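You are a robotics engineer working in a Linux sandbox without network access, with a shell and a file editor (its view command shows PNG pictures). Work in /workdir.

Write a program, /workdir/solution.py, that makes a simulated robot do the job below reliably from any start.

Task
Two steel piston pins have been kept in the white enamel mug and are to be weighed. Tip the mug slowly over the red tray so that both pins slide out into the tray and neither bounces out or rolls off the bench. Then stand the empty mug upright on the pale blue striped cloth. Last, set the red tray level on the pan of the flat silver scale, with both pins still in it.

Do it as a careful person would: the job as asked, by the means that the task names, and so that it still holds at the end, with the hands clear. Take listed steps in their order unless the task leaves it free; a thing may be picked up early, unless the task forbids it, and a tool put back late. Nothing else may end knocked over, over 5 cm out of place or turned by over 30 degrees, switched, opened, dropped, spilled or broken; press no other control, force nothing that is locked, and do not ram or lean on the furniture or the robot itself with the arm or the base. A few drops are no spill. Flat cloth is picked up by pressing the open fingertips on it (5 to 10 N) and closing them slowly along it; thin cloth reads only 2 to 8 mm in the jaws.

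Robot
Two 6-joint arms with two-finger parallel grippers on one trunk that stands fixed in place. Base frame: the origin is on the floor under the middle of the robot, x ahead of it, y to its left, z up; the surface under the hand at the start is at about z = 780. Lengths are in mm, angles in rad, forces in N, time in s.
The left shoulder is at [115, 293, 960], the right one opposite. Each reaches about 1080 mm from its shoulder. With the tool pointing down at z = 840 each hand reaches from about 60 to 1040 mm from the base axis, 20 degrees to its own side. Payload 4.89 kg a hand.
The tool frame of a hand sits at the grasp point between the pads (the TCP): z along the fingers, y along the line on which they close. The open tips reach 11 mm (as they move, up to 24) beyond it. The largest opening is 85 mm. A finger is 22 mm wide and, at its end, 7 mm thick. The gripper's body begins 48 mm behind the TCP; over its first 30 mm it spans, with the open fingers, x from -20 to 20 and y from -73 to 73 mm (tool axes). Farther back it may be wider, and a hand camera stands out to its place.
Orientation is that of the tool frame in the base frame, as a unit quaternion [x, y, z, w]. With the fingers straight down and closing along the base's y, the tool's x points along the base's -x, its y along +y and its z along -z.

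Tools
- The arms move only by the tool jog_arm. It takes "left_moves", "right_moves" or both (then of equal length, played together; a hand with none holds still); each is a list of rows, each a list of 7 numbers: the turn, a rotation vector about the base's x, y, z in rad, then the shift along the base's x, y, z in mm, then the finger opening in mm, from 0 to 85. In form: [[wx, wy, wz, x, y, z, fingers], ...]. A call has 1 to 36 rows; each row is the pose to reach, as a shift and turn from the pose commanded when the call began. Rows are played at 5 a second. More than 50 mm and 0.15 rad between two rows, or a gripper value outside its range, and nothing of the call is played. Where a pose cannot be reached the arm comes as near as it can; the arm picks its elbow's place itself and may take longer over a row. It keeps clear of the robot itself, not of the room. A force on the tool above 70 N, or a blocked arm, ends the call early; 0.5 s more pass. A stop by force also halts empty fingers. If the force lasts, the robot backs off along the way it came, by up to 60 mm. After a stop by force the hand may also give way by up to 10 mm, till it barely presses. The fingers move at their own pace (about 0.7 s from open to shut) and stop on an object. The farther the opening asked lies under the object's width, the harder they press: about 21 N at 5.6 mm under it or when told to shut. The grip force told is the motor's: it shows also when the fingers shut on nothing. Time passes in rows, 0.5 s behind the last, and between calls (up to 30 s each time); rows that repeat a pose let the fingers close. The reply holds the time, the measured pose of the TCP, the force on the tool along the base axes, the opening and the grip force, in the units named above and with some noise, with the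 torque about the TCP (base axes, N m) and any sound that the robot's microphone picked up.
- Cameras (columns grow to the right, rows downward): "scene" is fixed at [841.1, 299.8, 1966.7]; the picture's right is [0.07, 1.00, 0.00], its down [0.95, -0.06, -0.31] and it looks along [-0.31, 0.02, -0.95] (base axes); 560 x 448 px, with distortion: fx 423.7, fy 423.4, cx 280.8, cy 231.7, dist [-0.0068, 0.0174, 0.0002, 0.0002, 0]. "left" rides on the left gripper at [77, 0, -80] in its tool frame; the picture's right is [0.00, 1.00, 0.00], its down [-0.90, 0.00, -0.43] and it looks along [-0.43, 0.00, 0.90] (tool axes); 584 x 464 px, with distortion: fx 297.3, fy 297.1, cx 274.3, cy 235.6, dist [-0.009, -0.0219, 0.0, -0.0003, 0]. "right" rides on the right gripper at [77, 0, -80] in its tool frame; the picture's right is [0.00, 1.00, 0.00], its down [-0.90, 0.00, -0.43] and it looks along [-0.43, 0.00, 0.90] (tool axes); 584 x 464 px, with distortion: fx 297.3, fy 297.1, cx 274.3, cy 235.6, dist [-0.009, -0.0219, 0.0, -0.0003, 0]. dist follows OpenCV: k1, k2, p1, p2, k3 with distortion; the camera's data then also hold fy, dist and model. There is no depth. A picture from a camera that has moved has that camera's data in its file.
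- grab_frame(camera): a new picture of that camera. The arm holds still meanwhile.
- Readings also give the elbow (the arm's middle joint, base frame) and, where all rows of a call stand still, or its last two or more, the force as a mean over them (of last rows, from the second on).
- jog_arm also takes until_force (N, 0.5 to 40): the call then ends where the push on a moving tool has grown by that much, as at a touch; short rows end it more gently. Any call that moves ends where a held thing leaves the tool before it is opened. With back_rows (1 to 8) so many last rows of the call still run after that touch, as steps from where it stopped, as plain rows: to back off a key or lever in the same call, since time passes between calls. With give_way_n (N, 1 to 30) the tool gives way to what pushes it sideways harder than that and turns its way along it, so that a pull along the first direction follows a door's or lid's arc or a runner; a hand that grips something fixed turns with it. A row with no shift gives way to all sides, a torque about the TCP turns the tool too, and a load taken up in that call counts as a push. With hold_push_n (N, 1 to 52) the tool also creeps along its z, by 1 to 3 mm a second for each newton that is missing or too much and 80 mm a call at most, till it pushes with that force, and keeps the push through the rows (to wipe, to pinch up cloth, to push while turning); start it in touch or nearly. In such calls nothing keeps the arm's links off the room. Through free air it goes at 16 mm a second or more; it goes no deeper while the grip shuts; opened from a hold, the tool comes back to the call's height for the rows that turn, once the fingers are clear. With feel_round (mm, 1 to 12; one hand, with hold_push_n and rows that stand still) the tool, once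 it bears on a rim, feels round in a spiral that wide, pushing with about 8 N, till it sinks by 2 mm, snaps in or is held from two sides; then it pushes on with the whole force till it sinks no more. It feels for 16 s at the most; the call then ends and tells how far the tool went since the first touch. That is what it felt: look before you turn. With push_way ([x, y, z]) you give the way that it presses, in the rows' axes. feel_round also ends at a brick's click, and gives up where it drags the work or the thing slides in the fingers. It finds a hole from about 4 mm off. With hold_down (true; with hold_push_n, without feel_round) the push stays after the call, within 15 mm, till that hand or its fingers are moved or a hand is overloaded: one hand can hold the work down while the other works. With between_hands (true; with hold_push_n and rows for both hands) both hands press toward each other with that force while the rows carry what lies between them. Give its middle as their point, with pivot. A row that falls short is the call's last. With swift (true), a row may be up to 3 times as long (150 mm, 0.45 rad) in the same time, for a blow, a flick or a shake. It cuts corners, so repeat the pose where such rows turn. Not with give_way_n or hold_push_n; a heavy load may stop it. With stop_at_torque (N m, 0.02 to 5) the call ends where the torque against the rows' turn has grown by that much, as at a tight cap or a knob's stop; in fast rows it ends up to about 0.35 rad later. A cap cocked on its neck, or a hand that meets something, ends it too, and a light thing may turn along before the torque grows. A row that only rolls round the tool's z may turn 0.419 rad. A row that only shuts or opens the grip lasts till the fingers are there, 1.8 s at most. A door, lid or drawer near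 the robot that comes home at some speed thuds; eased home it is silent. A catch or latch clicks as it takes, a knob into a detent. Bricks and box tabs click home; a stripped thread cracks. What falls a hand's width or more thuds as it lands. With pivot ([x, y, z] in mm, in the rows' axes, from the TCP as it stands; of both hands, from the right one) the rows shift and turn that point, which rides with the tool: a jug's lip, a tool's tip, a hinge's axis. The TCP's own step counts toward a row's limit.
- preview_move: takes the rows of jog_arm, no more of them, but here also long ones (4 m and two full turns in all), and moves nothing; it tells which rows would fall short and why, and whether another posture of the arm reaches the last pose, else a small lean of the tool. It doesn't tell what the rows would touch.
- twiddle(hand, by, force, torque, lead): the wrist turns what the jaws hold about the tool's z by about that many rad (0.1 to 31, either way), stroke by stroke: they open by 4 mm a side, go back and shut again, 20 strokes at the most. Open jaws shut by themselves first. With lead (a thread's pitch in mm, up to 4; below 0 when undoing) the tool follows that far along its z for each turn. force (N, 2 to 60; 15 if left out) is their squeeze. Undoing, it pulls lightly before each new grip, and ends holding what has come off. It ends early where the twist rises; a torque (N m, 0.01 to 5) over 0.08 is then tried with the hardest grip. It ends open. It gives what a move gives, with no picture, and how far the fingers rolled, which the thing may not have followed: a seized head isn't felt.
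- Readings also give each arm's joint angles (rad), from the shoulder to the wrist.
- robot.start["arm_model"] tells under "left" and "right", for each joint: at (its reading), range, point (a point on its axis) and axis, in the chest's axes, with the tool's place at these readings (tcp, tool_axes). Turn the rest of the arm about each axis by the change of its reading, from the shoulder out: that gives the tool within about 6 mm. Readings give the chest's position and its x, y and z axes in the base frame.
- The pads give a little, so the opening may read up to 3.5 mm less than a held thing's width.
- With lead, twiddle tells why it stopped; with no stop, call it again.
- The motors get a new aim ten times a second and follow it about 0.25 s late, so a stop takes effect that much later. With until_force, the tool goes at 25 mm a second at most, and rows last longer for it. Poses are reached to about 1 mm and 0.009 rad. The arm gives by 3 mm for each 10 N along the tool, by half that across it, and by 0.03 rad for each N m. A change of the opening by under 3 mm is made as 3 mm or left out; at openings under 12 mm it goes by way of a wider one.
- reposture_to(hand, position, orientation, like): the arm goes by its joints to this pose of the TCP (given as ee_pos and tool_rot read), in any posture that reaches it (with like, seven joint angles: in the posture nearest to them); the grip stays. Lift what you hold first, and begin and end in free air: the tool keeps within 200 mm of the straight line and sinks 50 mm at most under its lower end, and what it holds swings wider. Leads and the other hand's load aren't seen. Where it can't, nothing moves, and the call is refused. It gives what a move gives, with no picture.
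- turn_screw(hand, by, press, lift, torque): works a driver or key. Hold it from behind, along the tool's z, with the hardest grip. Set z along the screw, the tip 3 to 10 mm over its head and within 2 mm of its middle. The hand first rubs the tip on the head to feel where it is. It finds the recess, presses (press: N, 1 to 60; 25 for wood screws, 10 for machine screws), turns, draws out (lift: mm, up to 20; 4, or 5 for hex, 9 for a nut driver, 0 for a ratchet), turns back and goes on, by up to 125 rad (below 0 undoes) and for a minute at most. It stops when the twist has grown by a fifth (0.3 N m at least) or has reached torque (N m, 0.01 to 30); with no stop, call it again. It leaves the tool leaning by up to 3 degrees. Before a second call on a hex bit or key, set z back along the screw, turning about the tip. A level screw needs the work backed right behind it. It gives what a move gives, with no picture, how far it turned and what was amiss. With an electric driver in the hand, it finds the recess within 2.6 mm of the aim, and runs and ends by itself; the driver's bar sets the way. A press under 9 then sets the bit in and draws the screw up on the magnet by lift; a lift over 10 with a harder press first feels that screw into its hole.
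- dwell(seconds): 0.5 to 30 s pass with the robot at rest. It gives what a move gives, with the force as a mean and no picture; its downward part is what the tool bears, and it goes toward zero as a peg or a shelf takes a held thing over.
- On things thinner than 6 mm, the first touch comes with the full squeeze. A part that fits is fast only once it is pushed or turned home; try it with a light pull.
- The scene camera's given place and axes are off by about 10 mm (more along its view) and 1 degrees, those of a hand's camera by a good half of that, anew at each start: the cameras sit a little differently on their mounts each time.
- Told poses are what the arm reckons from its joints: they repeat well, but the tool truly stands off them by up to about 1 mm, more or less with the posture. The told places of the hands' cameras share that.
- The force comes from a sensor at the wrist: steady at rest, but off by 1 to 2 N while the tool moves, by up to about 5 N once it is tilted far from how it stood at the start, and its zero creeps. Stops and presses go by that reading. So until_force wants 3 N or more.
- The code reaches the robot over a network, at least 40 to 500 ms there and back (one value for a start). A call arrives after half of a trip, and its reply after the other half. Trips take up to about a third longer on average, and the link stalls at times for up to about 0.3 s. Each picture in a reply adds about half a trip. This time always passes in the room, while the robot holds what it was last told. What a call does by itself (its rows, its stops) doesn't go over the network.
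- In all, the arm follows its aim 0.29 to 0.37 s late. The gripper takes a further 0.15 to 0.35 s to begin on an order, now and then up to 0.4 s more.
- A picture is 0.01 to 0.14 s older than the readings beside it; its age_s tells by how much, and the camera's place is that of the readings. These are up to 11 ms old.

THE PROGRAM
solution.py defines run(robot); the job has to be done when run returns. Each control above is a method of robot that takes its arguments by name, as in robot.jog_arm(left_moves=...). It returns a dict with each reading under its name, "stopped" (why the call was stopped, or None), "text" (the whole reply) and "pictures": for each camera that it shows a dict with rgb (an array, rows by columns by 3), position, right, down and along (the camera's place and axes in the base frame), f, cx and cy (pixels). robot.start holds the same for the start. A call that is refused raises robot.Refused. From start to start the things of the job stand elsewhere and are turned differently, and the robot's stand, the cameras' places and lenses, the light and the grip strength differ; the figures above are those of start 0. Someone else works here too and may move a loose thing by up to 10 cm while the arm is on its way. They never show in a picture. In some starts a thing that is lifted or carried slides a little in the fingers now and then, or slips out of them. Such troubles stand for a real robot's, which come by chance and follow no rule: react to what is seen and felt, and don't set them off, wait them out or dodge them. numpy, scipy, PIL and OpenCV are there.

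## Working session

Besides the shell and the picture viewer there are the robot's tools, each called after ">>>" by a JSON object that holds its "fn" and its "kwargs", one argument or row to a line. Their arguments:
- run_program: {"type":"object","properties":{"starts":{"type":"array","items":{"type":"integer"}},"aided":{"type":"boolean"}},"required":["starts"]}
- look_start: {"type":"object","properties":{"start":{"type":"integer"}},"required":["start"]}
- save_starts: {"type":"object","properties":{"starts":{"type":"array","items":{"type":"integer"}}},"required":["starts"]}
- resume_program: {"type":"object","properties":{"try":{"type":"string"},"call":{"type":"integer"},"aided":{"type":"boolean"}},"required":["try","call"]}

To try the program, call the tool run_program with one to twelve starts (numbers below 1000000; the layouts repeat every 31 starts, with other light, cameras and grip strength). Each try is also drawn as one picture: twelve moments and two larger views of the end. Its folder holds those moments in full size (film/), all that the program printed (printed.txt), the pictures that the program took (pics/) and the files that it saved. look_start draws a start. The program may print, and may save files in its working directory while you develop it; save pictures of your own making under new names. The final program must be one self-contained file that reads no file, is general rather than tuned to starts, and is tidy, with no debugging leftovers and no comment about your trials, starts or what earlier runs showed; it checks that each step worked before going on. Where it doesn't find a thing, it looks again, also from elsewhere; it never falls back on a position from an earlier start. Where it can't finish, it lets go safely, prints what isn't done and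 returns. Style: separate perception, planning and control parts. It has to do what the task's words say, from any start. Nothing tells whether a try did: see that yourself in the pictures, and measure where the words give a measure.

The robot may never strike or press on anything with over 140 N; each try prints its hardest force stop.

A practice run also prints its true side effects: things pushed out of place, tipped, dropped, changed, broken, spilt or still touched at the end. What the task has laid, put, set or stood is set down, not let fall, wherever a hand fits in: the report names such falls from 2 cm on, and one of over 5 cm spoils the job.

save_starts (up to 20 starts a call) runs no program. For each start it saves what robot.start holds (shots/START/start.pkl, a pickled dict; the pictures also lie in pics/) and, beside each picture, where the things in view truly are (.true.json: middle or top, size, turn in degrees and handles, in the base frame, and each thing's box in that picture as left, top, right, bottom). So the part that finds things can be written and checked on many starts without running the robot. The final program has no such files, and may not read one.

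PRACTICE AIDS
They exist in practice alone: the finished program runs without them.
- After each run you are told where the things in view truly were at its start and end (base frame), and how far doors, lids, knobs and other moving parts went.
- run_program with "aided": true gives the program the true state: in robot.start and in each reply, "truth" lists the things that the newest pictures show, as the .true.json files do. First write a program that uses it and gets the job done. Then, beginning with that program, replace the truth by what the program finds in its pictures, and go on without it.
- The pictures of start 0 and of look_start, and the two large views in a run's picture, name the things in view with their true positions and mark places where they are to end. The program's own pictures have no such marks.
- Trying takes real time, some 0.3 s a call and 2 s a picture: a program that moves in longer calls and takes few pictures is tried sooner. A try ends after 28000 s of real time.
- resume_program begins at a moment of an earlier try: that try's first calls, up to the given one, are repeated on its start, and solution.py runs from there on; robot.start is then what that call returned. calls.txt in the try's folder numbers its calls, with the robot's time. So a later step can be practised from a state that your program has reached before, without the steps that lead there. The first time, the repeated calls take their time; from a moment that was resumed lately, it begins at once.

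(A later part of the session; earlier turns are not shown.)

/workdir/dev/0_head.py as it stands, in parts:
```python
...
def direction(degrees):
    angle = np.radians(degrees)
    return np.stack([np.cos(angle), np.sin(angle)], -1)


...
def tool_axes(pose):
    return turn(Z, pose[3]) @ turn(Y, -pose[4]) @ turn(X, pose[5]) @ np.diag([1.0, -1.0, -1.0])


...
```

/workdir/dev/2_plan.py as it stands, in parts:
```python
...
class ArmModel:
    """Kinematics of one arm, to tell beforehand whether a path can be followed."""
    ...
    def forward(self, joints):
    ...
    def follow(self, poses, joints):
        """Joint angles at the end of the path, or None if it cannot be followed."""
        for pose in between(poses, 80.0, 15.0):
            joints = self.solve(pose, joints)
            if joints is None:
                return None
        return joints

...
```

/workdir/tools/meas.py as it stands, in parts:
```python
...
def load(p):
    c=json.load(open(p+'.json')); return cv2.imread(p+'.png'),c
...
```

View /workdir/view/a.png

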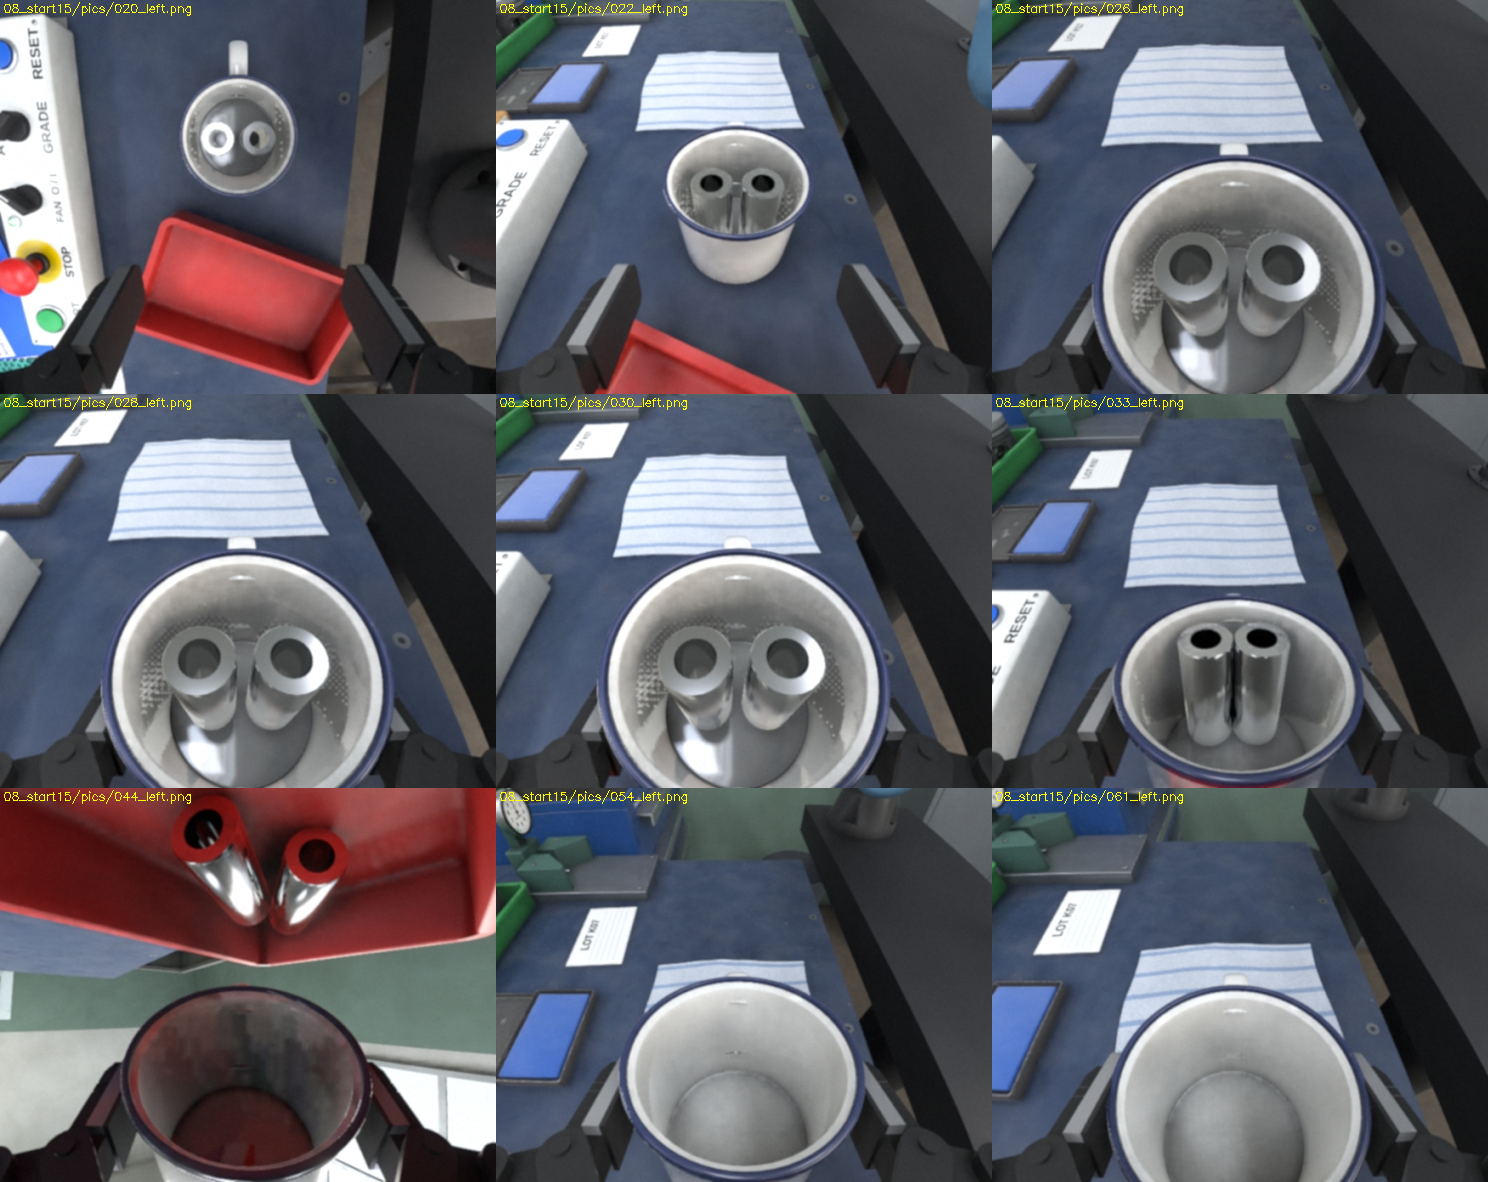

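```bash
cd /workdir; cat > dev/probe.py <<'EOF'

import pickle
def run(robot):
    out=[]
    st=robot.start
    p0=np.array(st['left_ee_pos']); A0=Rotation.from_quat(st['left_tool_rot']).as_matrix()
    arm=ArmModel(st,'left'); base=arm.points[0,:2]
    def row(p): return [*Rotation.from_matrix(tool_axes(p)@A0.T).as_rotvec().tolist(),*(p[:3]-p0).tolist(),85.]
    first=True
    for b in (-40,-10,20,50):
        for z in (812,860,950):
            for h,pt in ((180,0),(270,0),(120,0),(270,68),(240,62),(300,62),(270,-50),(180,-50),(90,-50),(180,25),(180,-25)):
                poses=[np.r_[base+r*direction(b),z,h,pt,0] for r in np.arange(480,130,-12)]
                mid=np.r_[base+480*direction(b),1000,h,0,0]
                poses=[mid]+poses
                try:
                    r=robot.preview_move(left_moves=[row(p) for p in poses])
                except robot.Refused as e:
                    print('refused',e); continue
                if first: print(r.keys()); print(r['text']); first=False
                out.append((b,z,h,pt,poses,{k:v for k,v in r.items() if k!='pictures'}))
    pickle.dump((out,{k:v for k,v in st.items() if k!='pictures'}),open('probe.pkl','wb'))
EOF
cat dev/0_head.py dev/2_plan.py dev/probe.py > solution.py
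```

```text
(no output)
```

>>> {"fn": "run_program", "kwargs": {
  "starts": [0]
}}

```text
start 0: the program ran to its end; ended at 25 s after 132 calls; force stops 0; side effects: none; picture: runs/009_start0/film.png
truly, at the start (base frame, mm): enamel mug middle [390.0, 325.0, 820.0], turned -90.0 degrees; red reject tray middle [432.0, 769.0, 802.0], turned -3.0 degrees; steel piston pin middle [374.0, 340.0, 817.0], turned -90.0 degrees; steel piston pin middle [406.0, 340.0, 817.0], turned -90.0 degrees; cotton rag middle [413.0, 98.0, 781.0], its own corners [[306.0, 195.0, 781.0], [314.0, -3.0, 781.0], [513.0, 5.0, 781.0], [505.0, 202.0, 781.0]], 100% lying open; bench scale pan top [868.0, 325.0, 798.0], turned -90.0 degrees; red stop knob middle [588.0, 459.0, 852.0], slid to 0.0 (shut 0.0, open 7.0); white lot card middle [605.0, -60.0, 781.0], turned -87.0 degrees; extractor switch middle [585.0, 392.0, 834.0], turned to 40.0 degrees (shut -40.0, open 40.0); ink pad middle [650.0, 110.0, 788.0], turned -90.0 degrees; grade dial middle [585.0, 328.0, 834.0], turned to -45.0 degrees (shut -45.0, open 45.0); green start button middle [588.0, 525.0, 826.0], slid to -0.0 (shut 0.0, open 2.0); blue reset button middle [588.0, 269.0, 826.0], slid to -0.0 (shut 0.0, open 2.0); rubber stamp middle [680.0, 209.0, 819.0], turned -90.0 degrees; dark piston middle [803.0, 20.0, 822.0], turned -15.0 degrees; dark piston middle [803.0, -82.0, 822.0], turned 60.0 degrees
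truly, at the end (base frame, mm): enamel mug middle [390.0, 325.0, 820.0], turned -90.0 degrees; red reject tray middle [432.0, 769.0, 802.0], turned -3.0 degrees; steel piston pin middle [374.0, 340.0, 817.0], turned -90.0 degrees; steel piston pin middle [406.0, 340.0, 817.0], turned -90.0 degrees; cotton rag middle [413.0, 98.0, 781.0], its own corners [[306.0, 195.0, 781.0], [314.0, -3.0, 781.0], [513.0, 5.0, 781.0], [505.0, 202.0, 781.0]], 100% lying open; bench scale pan top [868.0, 325.0, 798.0], turned -90.0 degrees; red stop knob middle [588.0, 459.0, 852.0], slid to 0.0 (shut 0.0, open 7.0); white lot card middle [605.0, -60.0, 781.0], turned -87.0 degrees; extractor switch middle [585.0, 392.0, 834.0], turned to 40.0 degrees (shut -40.0, open 40.0); ink pad middle [650.0, 110.0, 788.0], turned -90.0 degrees; grade dial middle [585.0, 328.0, 834.0], turned to -45.0 degrees (shut -45.0, open 45.0); green start button middle [588.0, 525.0, 826.0], slid to -0.0 (shut 0.0, open 2.0); blue reset button middle [588.0, 269.0, 826.0], slid to -0.0 (shut 0.0, open 2.0); rubber stamp middle [680.0, 209.0, 819.0], turned -90.0 degrees; dark piston middle [803.0, 20.0, 822.0], turned -15.0 degrees; dark piston middle [803.0, -82.0, 822.0], turned 60.0 degrees
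truly, parts that move: red stop knob slides from 0 (shut) to 7 (open) mm: 0 at the start, 0 to 0 on the way, 0 at the end; extractor switch turns from -40 (shut) to 40 (open) degrees: 40 at the start, 40 to 40 on the way, 40 at the end; grade dial turns from -45 (shut) to 45 (open) degrees: -45 at the start, -45 to -45 on the way, -45 at the end; green start button slides from 0 (shut) to 2 (open) mm: -0 at the start, -0 to -0 on the way, -0 at the end; blue reset button slides from 0 (shut) to 2 (open) mm: -0 at the start, -0 to -0 on the way, -0 at the end
dict_keys(['stopped', 'text', 'left hand would fall short', 'pictures'])
left hand would fall short: row 21, 22, 23, 24, 25, 26, 27, 28, 29, 30, 31 (row 21: the arm would meet the robot's body; short by 6.0 mm and 0.0 rad; no clear posture reaches the last pose from here)
```

```bash
cd /workdir; cat > tools/probe_an.py <<'EOF'
import pickle,re,sys
exec(open('dev/0_head.py').read()+open('dev/2_plan.py').read())
np.set_printoptions(precision=2,suppress=True,linewidth=200)
out,st=pickle.load(open('runs/009_start0/probe.pkl','rb'))
arm=ArmModel(st,'left'); arm.at_ease=lambda *a:True
print(arm.limits.T, arm.points)
q0=np.array(st['left_joint angles'])[arm.used]
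for b,z,h,pt,poses,r in out:
    if z==860: continue
    t=r['text']
    m=re.search(r'\(row (\d+): ([^;]*);',t)
    k=int(m.group(1))-1 if m else len(poses)-1
    q=arm.follow([np.r_[st['left_ee_pos'],180,0,0],*poses[:k+1]],q0)
    if q is None: print(b,z,h,pt,'noIK',k,m and m.group(2)); continue
    P,A,tcp,_=arm.forward(q)
    d=lambda i:(round(np.linalg.norm(P[i,:2]-P[0,:2])),round(P[i,2]))
    print(b,z,h,pt,'r',480-12*(k-1),(m.group(2)[-14:] if m else 'ok'),q[1:5],d(3),d(4),d(5))
EOF
python tools/probe_an.py
```

```text
[[-2.97 -1.66  0.03 -1.15 -2.97 -3.05]
 [ 2.97  1.95  2.86  4.76  2.97  3.05]] [[  60.18  420.09  960.1 ]
 [ 114.76  293.38  960.1 ]
 [ -85.53  349.72 1353.2 ]
 [ 272.3   503.75 1396.8 ]
 [ 322.48  387.14 1396.8 ]
 [ 414.39  426.82 1296.8 ]]
-40 812 180 0 r 252 e robot's body [-0.29  2.79  2.5   1.57] (114, 1054) (176, 1054) (252, 954)
-40 812 270 0 r 252 e robot's body [-0.29  2.79  2.5   1.57] (114, 1054) (176, 1054) (252, 954)
-40 812 120 0 r 252 e robot's body [-0.29  2.79  2.5   1.57] (114, 1054) (176, 1054) (252, 954)
-40 812 270 68 r 300 e robot's body [0.2  2.8  1.96 0.83] (139, 989) (193, 989) (238, 865)
-40 812 240 62 r 204 e robot's body [0.12 2.68 1.74 1.29] (184, 1013) (227, 1013) (220, 879)
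-40 812 300 62 r 456 e robot's body [0.96 2.71 4.32 0.63] (150, 866) (201, 866) (341, 879)
-40 812 270 -50 r 480  the other arm [0.62 1.74 1.7  2.19] (522, 1029) (539, 1029) (556, 903)
-40 812 180 -50 r 360 e robot's body [0.82 2.78 4.37 2.04] (138, 899) (192, 899) (286, 904)
-40 812 90 -50 r 348 e robot's body [0.08 2.78 2.44 0.78] (142, 1008) (195, 1008) (290, 903)
-40 812 180 25 r 480  the other arm [0.43 1.92 1.94 1.43] (454, 1072) (474, 1072) (527, 941)
-40 812 180 -25 r 336 e robot's body [0.17 2.8  3.38 1.74] (138, 992) (192, 992) (293, 941)
-40 950 180 0 r 180 e robot's body [-1.06  2.57  1.51  1.57] (22, 1191) (136, 1191) (180, 1091)
-40 950 270 0 r 204 e robot's body [-0.91  2.56  1.64  1.57] (55, 1192) (145, 1192) (204, 1091)
-40 950 120 0 r 192 e robot's body [-0.98  2.56  1.58  1.57] (39, 1191) (139, 1191) (192, 1091)
-40 950 270 68 r 300 e robot's body [-0.46  2.61  1.11  0.83] (139, 1127) (193, 1127) (238, 1003)
-40 950 240 62 r 252 e robot's body [-0.25  2.43  1.15  1.13] (217, 1149) (255, 1149) (261, 1017)
-40 950 300 62 r 444 e robot's body [0.07 2.8  3.48 0.61] (134, 1006) (189, 1006) (329, 1016)
-40 950 270 -50 r 480  the other arm [0.42 1.63 1.39 2.19] (522, 1167) (539, 1167) (556, 1041)
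-40 950 180 -50 r 348 e robot's body [-0.15  2.79  3.41  2.04] (125, 1036) (183, 1036) (274, 1041)
-40 950 90 -50 r 288 e robot's body [-0.72  2.59  1.24  0.91] (94, 1164) (164, 1164) (234, 1041)
-40 950 180 25 r 480  the other arm [0.23 1.77 1.59 1.43] (455, 1210) (474, 1210) (527, 1079)
-40 950 180 -25 r 228 e robot's body [-1.15  2.74  2.02  1.64] (8, 1127) (134, 1127) (187, 1078)
-10 812 180 0 r 252 e robot's body [-0.29  2.79  2.5   1.57] (114, 1054) (176, 1054) (252, 954)
-10 812 270 0 r 252 e robot's body [-0.29  2.79  2.5   1.57] (114, 1054) (176, 1054) (252, 954)
-10 812 120 0 r 252 e robot's body [-0.29  2.79  2.5   1.57] (114, 1054) (176, 1054) (252, 954)
-10 812 270 68 r 192 e robot's body [0.23 2.66 1.71 1.33] (194, 995) (236, 995) (213, 865)
-10 812 240 62 r 144 e robot's body [0.17 2.59 1.68 1.57] (217, 1014) (255, 1014) (221, 879)
-10 812 300 62 r 324 e robot's body [0.14 2.79 2.12 0.75] (140, 998) (194, 998) (262, 879)
-10 812 270 -50 r 156 e robot's body [0.04 2.8  2.4  2.35] (135, 1010) (190, 1010) (205, 903)
-10 812 180 -50 r 432 e robot's body [0.83 2.75 4.43 1.37] (148, 893) (199, 893) (326, 904)
-10 812 90 -50 r 192 e robot's body [-0.15  2.76  1.76  1.34] (136, 1043) (191, 1043) (204, 903)
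-10 812 180 25 r 132 e robot's body [-0.43  2.79  1.97  1.78] (99, 1069) (166, 1069) (192, 940)
-10 812 180 -25 r 372 e robot's body [0.19 2.79 3.4  1.46] (145, 990) (198, 990) (313, 941)
-10 950 180 0 r 180 e robot's body [-1.06  2.57  1.51  1.57] (22, 1191) (136, 1191) (180, 1091)
-10 950 270 0 r 192 e robot's body [-0.98  2.56  1.58  1.57] (39, 1191) (139, 1191) (192, 1091)
-10 950 120 0 r 204 e robot's body [-0.91  2.56  1.64  1.57] (55, 1192) (144, 1192) (204, 1091)
-10 950 270 68 r 252 e robot's body [-0.16  2.42  1.11  1.12] (235, 1132) (270, 1132) (263, 1003)
-10 950 240 62 r 204 e robot's body [-0.12  2.32  1.13  1.4 ] (267, 1151) (299, 1151) (274, 1017)
-10 950 300 62 r 300 e robot's body [-0.55  2.6   1.16  0.83] (125, 1141) (183, 1141) (240, 1017)
-10 950 270 -50 r 132 e robot's body [-0.61  2.59  1.52  2.34] (117, 1150) (177, 1150) (185, 1041)
-10 950 180 -50 r 408 e robot's body [-0.13  2.81  3.53  1.33] (118, 1030) (179, 1030) (302, 1041)
-10 950 90 -50 r 252 e robot's body [-0.41  2.44  1.24  1.15] (182, 1176) (226, 1176) (257, 1041)
-10 950 180 25 r 144 e robot's body [-0.69  2.47  1.39  1.76] (114, 1207) (176, 1207) (204, 1078)
-10 950 180 -25 r 264 e robot's body [-1.16  2.72  1.91  1.31] (7, 1134) (134, 1134) (206, 1078)
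20 812 180 0 r 252 e robot's body [-0.29  2.79  2.5   1.57] (114, 1054) (176, 1054) (252, 954)
20 812 270 0 r 252 e robot's body [-0.29  2.79  2.5   1.57] (114, 1054) (176, 1054) (252, 954)
20 812 120 0 r 252 e robot's body [-0.29  2.79  2.5   1.57] (114, 1054) (176, 1054) (252, 954)
20 812 270 68 r 156 e robot's body [0.29 2.53 1.63 1.53] (247, 995) (281, 995) (236, 865)
20 812 240 62 r 144 e robot's body [0.25 2.48 1.65 1.69] (262, 1014) (294, 1014) (253, 879)
20 812 300 62 r 204 e robot's body [0.12 2.68 1.74 1.29] (184, 1013) (227, 1013) (220, 879)
20 812 270 -50 r 276 e robot's body [0.49 2.8  3.49 2.43] (142, 948) (195, 948) (260, 903)
20 812 180 -50 r 420 e robot's body [0.68 2.83 3.96 0.79] (126, 925) (184, 925) (320, 904)
20 812 90 -50 r 156  the shoulder) [-0.03  2.65  1.75  1.53] (182, 1044) (226, 1044) (219, 903)
20 812 180 25 r 144 e robot's body [-0.36  2.79  2.11  1.88] (108, 1062) (172, 1062) (202, 940)
20 812 180 -25 r 360 e robot's body [0.06 2.8  3.11 1.21] (133, 1007) (189, 1007) (304, 940)
20 950 180 0 r 192 e robot's body [-0.98  2.56  1.58  1.57] (39, 1191) (139, 1191) (192, 1091)
20 950 270 0 r 192 e robot's body [-0.98  2.56  1.58  1.57] (39, 1191) (139, 1191) (192, 1091)
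20 950 120 0 r 192 e robot's body [-0.98  2.56  1.58  1.57] (39, 1191) (139, 1191) (192, 1091)
20 950 270 68 r 204 e robot's body [-0.03  2.3   1.09  1.4 ] (287, 1133) (316, 1133) (278, 1003)
20 950 240 62 r 144 e robot's body [-0.13  2.33  1.12  1.69] (262, 1152) (294, 1152) (253, 1016)
20 950 300 62 r 252 e robot's body [-0.25  2.43  1.15  1.13] (217, 1149) (255, 1149) (261, 1017)
20 950 270 -50 r 192 e robot's body [-0.69  2.77  2.18  2.44] (71, 1096) (151, 1096) (185, 1041)
20 950 180 -50 r 396 e robot's body [-0.46  2.8   2.71  0.76] (95, 1069) (164, 1069) (296, 1040)
20 950 90 -50 r 204 e robot's body [-0.29  2.35  1.2   1.41] (225, 1181) (261, 1181) (262, 1041)
20 950 180 25 r 132 e robot's body [-0.76  2.51  1.44  1.88] (93, 1199) (163, 1199) (190, 1078)
20 950 180 -25 r 252 e robot's body [-1.22  2.63  1.41  1.13] (15, 1169) (135, 1169) (197, 1079)
50 812 180 0 r 252 e robot's body [-0.29  2.79  2.5   1.57] (114, 1054) (176, 1054) (252, 954)
50 812 270 0 r 252 e robot's body [-0.29  2.79  2.5   1.57] (114, 1054) (176, 1054) (252, 954)
50 812 120 0 r 252 e robot's body [-0.29  2.79  2.5   1.57] (114, 1054) (176, 1054) (252, 954)
50 812 270 68 r 180 e robot's body [0.39 2.34 1.54 1.62] (318, 995) (345, 995) (293, 865)
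50 812 240 62 r 144 e robot's body [0.28 2.43 1.65 1.85] (282, 1013) (312, 1013) (268, 879)
50 812 300 62 r 204 e robot's body [0.25 2.47 1.65 1.4 ] (267, 1014) (299, 1014) (274, 879)
50 812 270 -50 r 360 e robot's body [0.82 2.78 4.37 2.04] (138, 899) (192, 899) (286, 904)
50 812 180 -50 r 348 e robot's body [0.08 2.78 2.44 0.78] (142, 1008) (195, 1008) (290, 903)
50 812 90 -50 r 252  the shoulder) [0.26 2.3  1.69 1.51] (325, 1044) (351, 1044) (343, 903)
50 812 180 25 r 168 e robot's body [-0.29  2.8   2.31  1.96] (109, 1051) (173, 1051) (212, 940)
50 812 180 -25 r 312 e robot's body [-0.17  2.8   2.55  1.14] (121, 1038) (181, 1038) (277, 940)
50 950 180 0 r 204 e robot's body [-0.91  2.56  1.64  1.57] (55, 1192) (144, 1192) (204, 1091)
50 950 270 0 r 180 e robot's body [-1.06  2.57  1.51  1.57] (22, 1191) (136, 1191) (180, 1091)
50 950 120 0 r 156 e robot's body [-1.23  2.57  1.33  1.57] (21, 1192) (135, 1192) (156, 1092)
50 950 270 68 r 144 e robot's body [-0.04  2.31  1.08  1.69] (283, 1133) (313, 1133) (259, 1003)
50 950 240 62 r 132 ok [-0.11  2.32  1.15  1.86] (268, 1151) (300, 1151) (256, 1016)
50 950 300 62 r 204 e robot's body [-0.12  2.32  1.13  1.4 ] (267, 1151) (299, 1151) (274, 1017)
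50 950 270 -50 r 348 e robot's body [-0.15  2.79  3.41  2.04] (125, 1036) (183, 1036) (274, 1041)
50 950 180 -50 r 288 e robot's body [-0.72  2.59  1.24  0.91] (94, 1164) (164, 1164) (234, 1041)
50 950 90 -50 r 252  the shoulder) [-0.02  2.14  1.24  1.51] (325, 1182) (351, 1182) (343, 1041)
50 950 180 25 r 132 e robot's body [-0.86  2.56  1.52  1.97] (67, 1187) (150, 1187) (177, 1078)
50 950 180 -25 r 252 e robot's body [-0.92  2.57  1.46  1.17] (53, 1188) (144, 1188) (219, 1078)
```

```bash
cd /workdir; cat > tools/probe_an.py <<'EOF'
import pickle,re,sys
exec(open('dev/0_head.py').read()+open('dev/2_plan.py').read())
np.set_printoptions(precision=2,suppress=True,linewidth=200)
out,st=pickle.load(open('runs/009_start0/probe.pkl','rb'))
arm=ArmModel(st,'left'); arm.at_ease=lambda *a:True
q0=np.array(st['left_joint angles'])[arm.used]
res=[]
for b,z,h,pt,poses,r in out:
    t=r['text']
    m=re.search(r'\(row (\d+): ([^;]*);',t)
    if not m or 'body' not in m.group(2): continue
    k=int(m.group(1))-1
    q=arm.follow([np.r_[st['left_ee_pos'],180,0,0],*poses[:k+1]],q0)
    if q is None or q[2]>2.75: continue
    P,A,tcp,_=arm.forward(q)
    seg=P[5]+np.linspace(0,1,8)[:,None]*(tcp-P[5])
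    res.append((round(np.linalg.norm(seg-P[1],axis=1).min()),round(np.linalg.norm(seg[:,:2]-P[0,:2],axis=1).min()),round(np.linalg.norm(P[4,:2]-P[0,:2])),b,z,h,pt,round(q[2],2),round(q[3],2)))
res.sort(key=lambda r:-r[1])
for r in res[:22]: print(r)
EOF
python tools/probe_an.py; cat > tools/lay.py <<'EOF'
import json,glob,numpy as np
for s in range(20):
    k={}
    for f in glob.glob(f'shots/{s}/pics/*.true.json'):
        d=json.load(open(f)); d=d if isinstance(d,list) else d.get('things',d)
        for t in d: k[t['name']]=t
    t=k.get('red reject tray'); m=k.get('enamel mug')
    print(s,m and m['centre'][:2],t and t['centre'][:2],t and t['yaw'],t and round(np.hypot(t['centre'][0]-60,t['centre'][1]-420)))
EOF
python tools/lay.py
```

```text
(288, 341, 201, -40, 812, 300, 62, np.float64(2.71), np.float64(4.32))
(293, 326, 199, -10, 812, 180, -50, np.float64(2.75), np.float64(4.43))
(130, 248, 255, -40, 950, 240, 62, np.float64(2.43), np.float64(1.15))
(129, 248, 270, -10, 950, 270, 68, np.float64(2.42), np.float64(1.11))
(135, 248, 226, -10, 950, 90, -50, np.float64(2.44), np.float64(1.24))
(130, 248, 255, 20, 950, 300, 62, np.float64(2.43), np.float64(1.15))
(144, 240, 183, -10, 950, 300, 62, np.float64(2.6), np.float64(1.16))
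(138, 238, 193, -40, 950, 270, 68, np.float64(2.61), np.float64(1.11))
(143, 234, 164, -40, 950, 90, -50, np.float64(2.59), np.float64(1.24))
(143, 234, 164, 50, 950, 180, -50, np.float64(2.59), np.float64(1.24))
(138, 225, 241, -40, 860, 240, 62, np.float64(2.59), np.float64(1.5))
(137, 225, 211, -10, 860, 90, -50, np.float64(2.63), np.float64(1.56))
(138, 225, 241, 20, 860, 300, 62, np.float64(2.59), np.float64(1.5))
(140, 219, 144, 50, 950, 180, -25, np.float64(2.57), np.float64(1.46))
(128, 213, 249, -10, 860, 270, 68, np.float64(2.59), np.float64(1.47))
(167, 206, 134, -10, 950, 180, -25, np.float64(2.72), np.float64(1.91))
(155, 204, 145, -40, 950, 270, 0, np.float64(2.56), np.float64(1.64))
(155, 204, 144, -10, 950, 120, 0, np.float64(2.56), np.float64(1.64))
(112, 204, 299, -10, 950, 240, 62, np.float64(2.32), np.float64(1.13))
(111, 204, 316, 20, 950, 270, 68, np.float64(2.3), np.float64(1.09))
(114, 204, 261, 20, 950, 90, -50, np.float64(2.35), np.float64(1.2))
(185, 204, 299, 50, 812, 300, 62, np.float64(2.47), np.float64(1.65))
0 [390.0, 325.0] [432.0, 769.0] -3.0 510
1 [390.0, 375.0] [460.0, 682.0] -98.0 478
2 [340.0, 325.0] [379.0, 697.0] 71.0 422
3 [340.0, 325.0] [302.0, 811.0] -172.0 460
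4 [390.0, 375.0] [456.0, 712.0] -100.0 492
5 [340.0, 375.0] [374.0, 653.0] 37.0 391
6 [340.0, 225.0] [308.0, 557.0] -73.0 283
7 [340.0, 275.0] [394.0, 608.0] -115.0 383
8 [390.0, 375.0] [384.0, 594.0] 52.0 368
9 [390.0, 325.0] [444.0, 632.0] -136.0 439
10 [340.0, 375.0] [311.0, 822.0] -25.0 474
11 [390.0, 375.0] [430.0, 698.0] 77.0 463
12 [340.0, 275.0] [356.0, 488.0] -148.0 304
13 [340.0, 325.0] [342.0, 539.0] 77.0 306
14 [390.0, 275.0] [421.0, 767.0] 129.0 501
15 [340.0, 325.0] [329.0, 513.0] -22.0 285
16 [340.0, 375.0] [399.0, 792.0] -136.0 503
17 [340.0, 325.0] [318.0, 537.0] -132.0 283
18 [340.0, 325.0] [358.0, 782.0] -127.0 469
19 [390.0, 375.0] [352.0, 819.0] 4.0 494
```

```bash
cd /workdir; cat > tools/dump.py <<'EOF'
import pickle,sys,cv2,glob,numpy as np
# dump.py out cols scale tag[,tag] runglob...
out,cols,sc,tags=sys.argv[1],int(sys.argv[2]),float(sys.argv[3]),sys.argv[4].split(',')
ims=[]
for d in sys.argv[5:]:
    for e in pickle.load(open(d+'/log.pkl','rb')):
        if e['tag'] in tags:
            i=cv2.resize(e['pic']['rgb'][...,::-1].copy(),None,fx=sc,fy=sc,interpolation=cv2.INTER_AREA if sc<1 else cv2.INTER_CUBIC)
            cv2.putText(i,d.split('_')[-1]+' '+e['tag'],(3,12),0,0.45,(0,255,255),1); ims.append(i)
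h=max(i.shape[0] for i in ims);w=max(i.shape[1] for i in ims)
M=np.zeros(((len(ims)+cols-1)//cols*h,cols*w,3),np.uint8)
for k,i in enumerate(ims): M[k//cols*h:k//cols*h+i.shape[0],k%cols*w:k%cols*w+i.shape[1]]=i
cv2.imwrite(out,M)
EOF
python tools/dump.py view/a.png 3 0.9 over,scene,scale runs/008_start{1,3,12}
```

```text
(no output)
```

View /workdir/view/a.png

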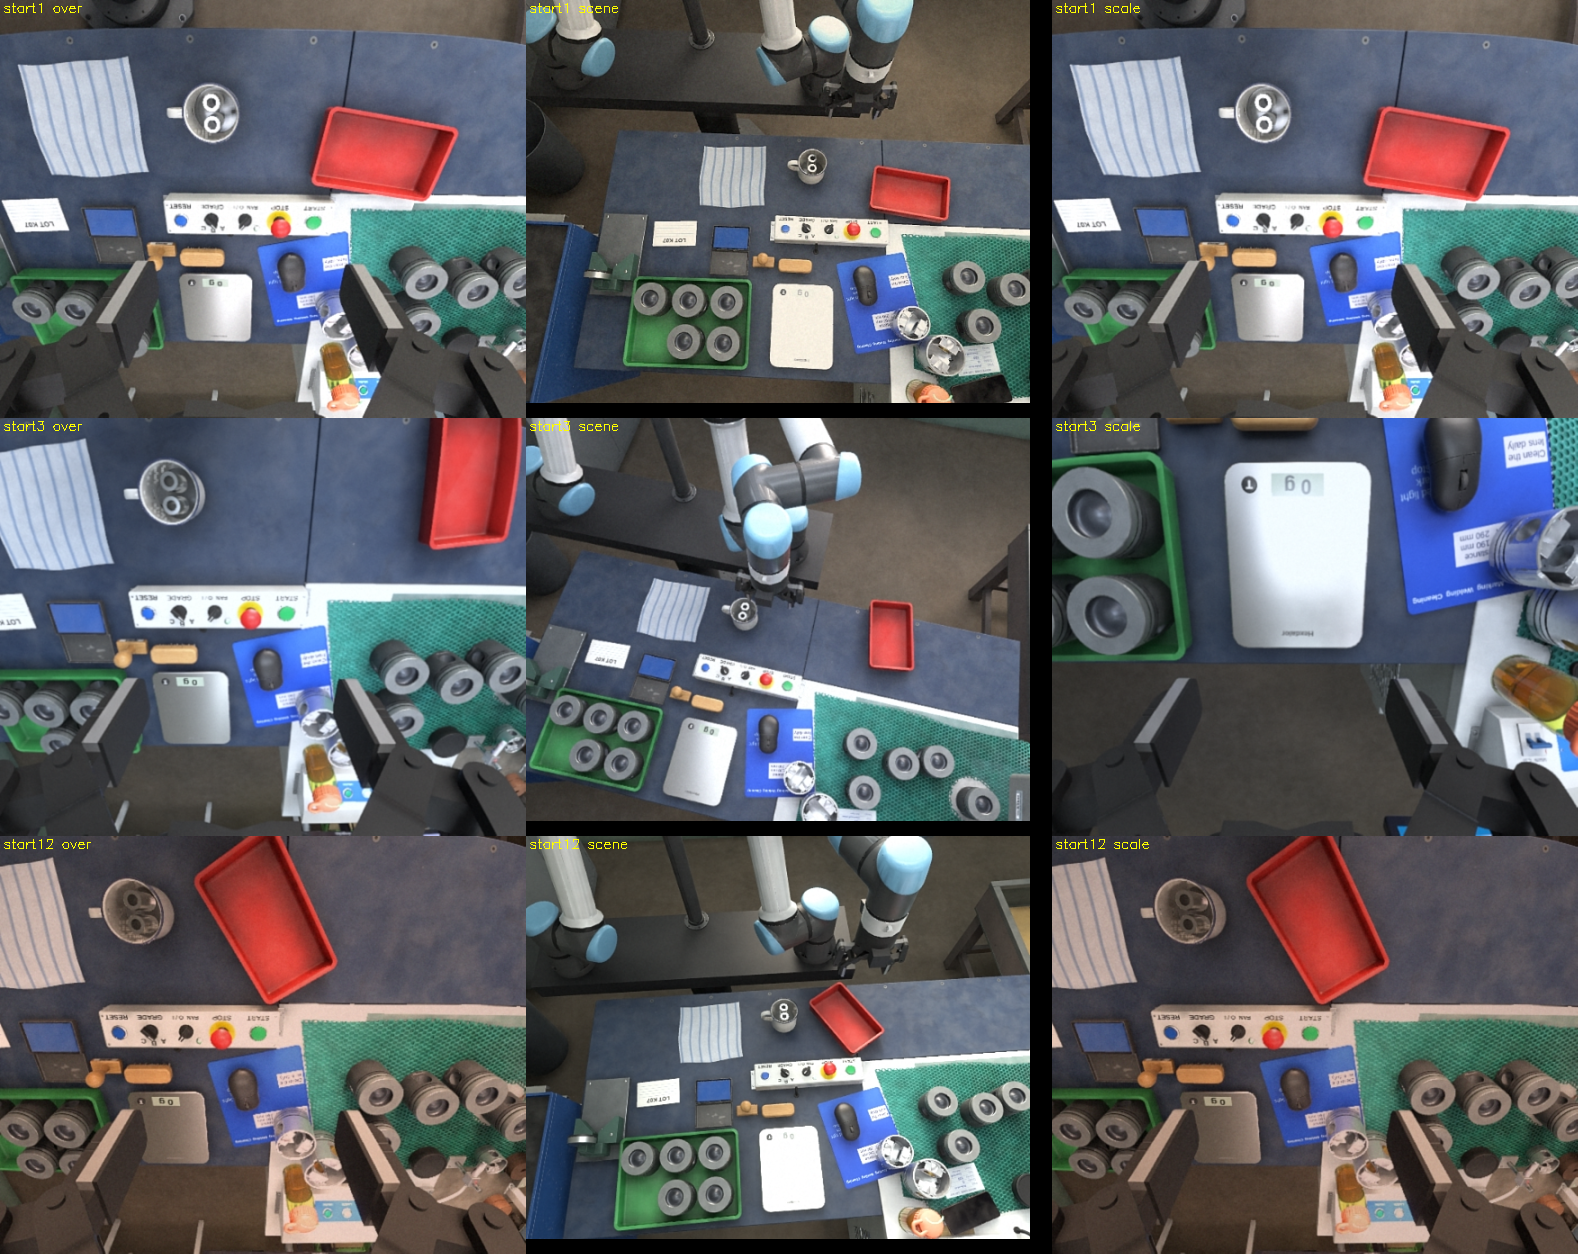

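```bash
cd /workdir; python - <<'EOF'
import pickle
L=pickle.load(open('runs/008_start3/log.pkl','rb'))
k=L[-1]['known']
for n,t in k.items():
    if n!='pins': print({a:b for a,b in t.items() if a not in('box',)})
EOF
python tools/dump.py view/a.png 3 0.9 overscale,onscale,final runs/008_start{1,3}
```

```text
{'name': 'enamel mug', 'centre': [363.0, 82.0, 821.0], 'size': [118.0, 86.0, 80.0], 'yaw': -90.0, 'tilt': 0, 'foot_top_z': [781.0, 861.0], 'handles': [[364.0, 25.0, 832.0]]}
{'name': 'red reject tray', 'centre': [812.0, 324.0, 820.0], 'size': [220.0, 130.0, 45.0], 'yaw': -90.0, 'tilt': 0, 'foot_top_z': [798.0, 843.0]}
{'name': 'steel piston pin', 'centre': [794.0, 307.0, 815.0], 'size': [26.0, 26.0, 66.0], 'yaw': -180.0, 'tilt': 90, 'foot_top_z': [797.0, 833.0]}
{'name': 'cotton rag', 'centre': [363.0, 98.0, 781.0], 'corners': [[463.0, 5.0, 781.0], [455.0, 202.0, 781.0], [256.0, 195.0, 781.0], [264.0, -3.0, 781.0]], 'top_z': 782.0, 'own_corners': [[256.0, 195.0, 781.0], [264.0, -3.0, 781.0], [463.0, 5.0, 781.0], [455.0, 202.0, 781.0]], 'lies_open': 1.0}
{'name': 'bench scale pan', 'top': [818.0, 325.0, 798.0], 'size': [146.0, 140.0], 'yaw': -90.0}
{'name': 'red stop knob', 'centre': [538.0, 459.0, 852.0], 'handles': [[538.0, 459.0, 855.0]], 'moves': 'slides', 'axis': [0.0, 0.0, -1.0], 'now': 0.0, 'shut_open': [0.0, 7.0]}
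{'name': 'green start button', 'centre': [538.0, 525.0, 826.0], 'handles': [[538.0, 525.0, 830.0]], 'moves': 'slides', 'axis': [0.0, 0.0, -1.0], 'now': -0.0, 'shut_open': [0.0, 2.0]}
{'name': 'extractor switch', 'centre': [535.0, 392.0, 834.0], 'handles': [[535.0, 392.0, 840.0]], 'moves': 'turns', 'axis': [0.0, 0.0, -1.0], 'pivot': [535.0, 392.0, 826.0], 'now': 40.0, 'shut_open': [-40.0, 40.0]}
{'name': 'dark piston', 'centre': [753.0, 122.0, 822.0], 'size': [86.0, 86.0, 76.0], 'yaw': -90.0, 'tilt': 0, 'foot_top_z': [784.0, 860.0]}
{'name': 'grade dial', 'centre': [535.0, 328.0, 834.0], 'handles': [[535.0, 328.0, 840.0]], 'moves': 'turns', 'axis': [0.0, 0.0, -1.0], 'pivot': [535.0, 328.0, 826.0], 'now': -45.0, 'shut_open': [-45.0, 45.0]}
{'name': 'computer mouse', 'centre': [685.0, 500.0, 802.0], 'size': [63.0, 112.0, 38.0], 'yaw': -78.0, 'tilt': 0, 'foot_top_z': [783.0, 821.0]}
{'name': 'blue reset button', 'centre': [538.0, 269.0, 826.0], 'handles': [[538.0, 269.0, 830.0]], 'moves': 'slides', 'axis': [0.0, 0.0, -1.0], 'now': -0.0, 'shut_open': [0.0, 2.0]}
{'name': 'bench scale', 'centre': [800.0, 325.0, 789.0], 'size': [170.0, 220.0, 18.0], 'yaw': -90.0, 'tilt': 0, 'foot_top_z': [780.0, 798.0]}
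{'name': 'bench scale tare button', 'centre': [714.0, 270.0, 799.0], 'handles': [[714.0, 270.0, 800.0]], 'moves': 'slides', 'axis': [0.0, 0.0, -1.0], 'now': -0.0, 'shut_open': [0.0, 2.0]}
{'name': 'small cleaning brush', 'centre': [640.0, 300.0, 797.0], 'size': [95.0, 36.0, 34.0], 'yaw': -90.0, 'tilt': 0, 'foot_top_z': [780.0, 814.0]}
{'name': 'orange bottle lid', 'centre': [956.0, 624.0, 915.0], 'size': [81.0, 62.0, 35.0], 'yaw': 90.0, 'tilt': 0, 'foot_top_z': [897.0, 933.0]}
{'name': 'rubber stamp', 'centre': [630.0, 209.0, 819.0], 'size': [62.0, 32.0, 78.0], 'yaw': -90.0, 'tilt': 0, 'foot_top_z': [780.0, 858.0], 'handles': [[630.0, 209.0, 841.0]]}
{'name': 'blue mouse mat', 'centre': [725.0, 543.0, 781.0], 'size': [200.0, 250.0, 3.0], 'yaw': -78.0, 'tilt': 0, 'foot_top_z': [780.0, 783.0]}
{'name': 'ink pad', 'centre': [600.0, 110.0, 788.0], 'size': [110.0, 144.0, 16.0], 'yaw': -90.0, 'tilt': 0, 'foot_top_z': [780.0, 796.0]}
{'name': 'white lot card', 'centre': [555.0, -60.0, 781.0], 'size': [127.0, 76.0, 2.0], 'yaw': -87.0, 'tilt': 0, 'foot_top_z': [780.0, 782.0]}
{'name': 'green feed tray', 'centre': [805.0, 20.0, 800.0], 'size': [320.0, 225.0, 40.0], 'yaw': -89.0, 'tilt': 0, 'foot_top_z': [780.0, 820.0]}
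{'name': 'silver piston', 'centre': [783.0, 610.0, 821.0], 'size': [86.0, 86.0, 76.0], 'yaw': -30.0, 'tilt': 180, 'foot_top_z': [783.0, 859.0]}
```

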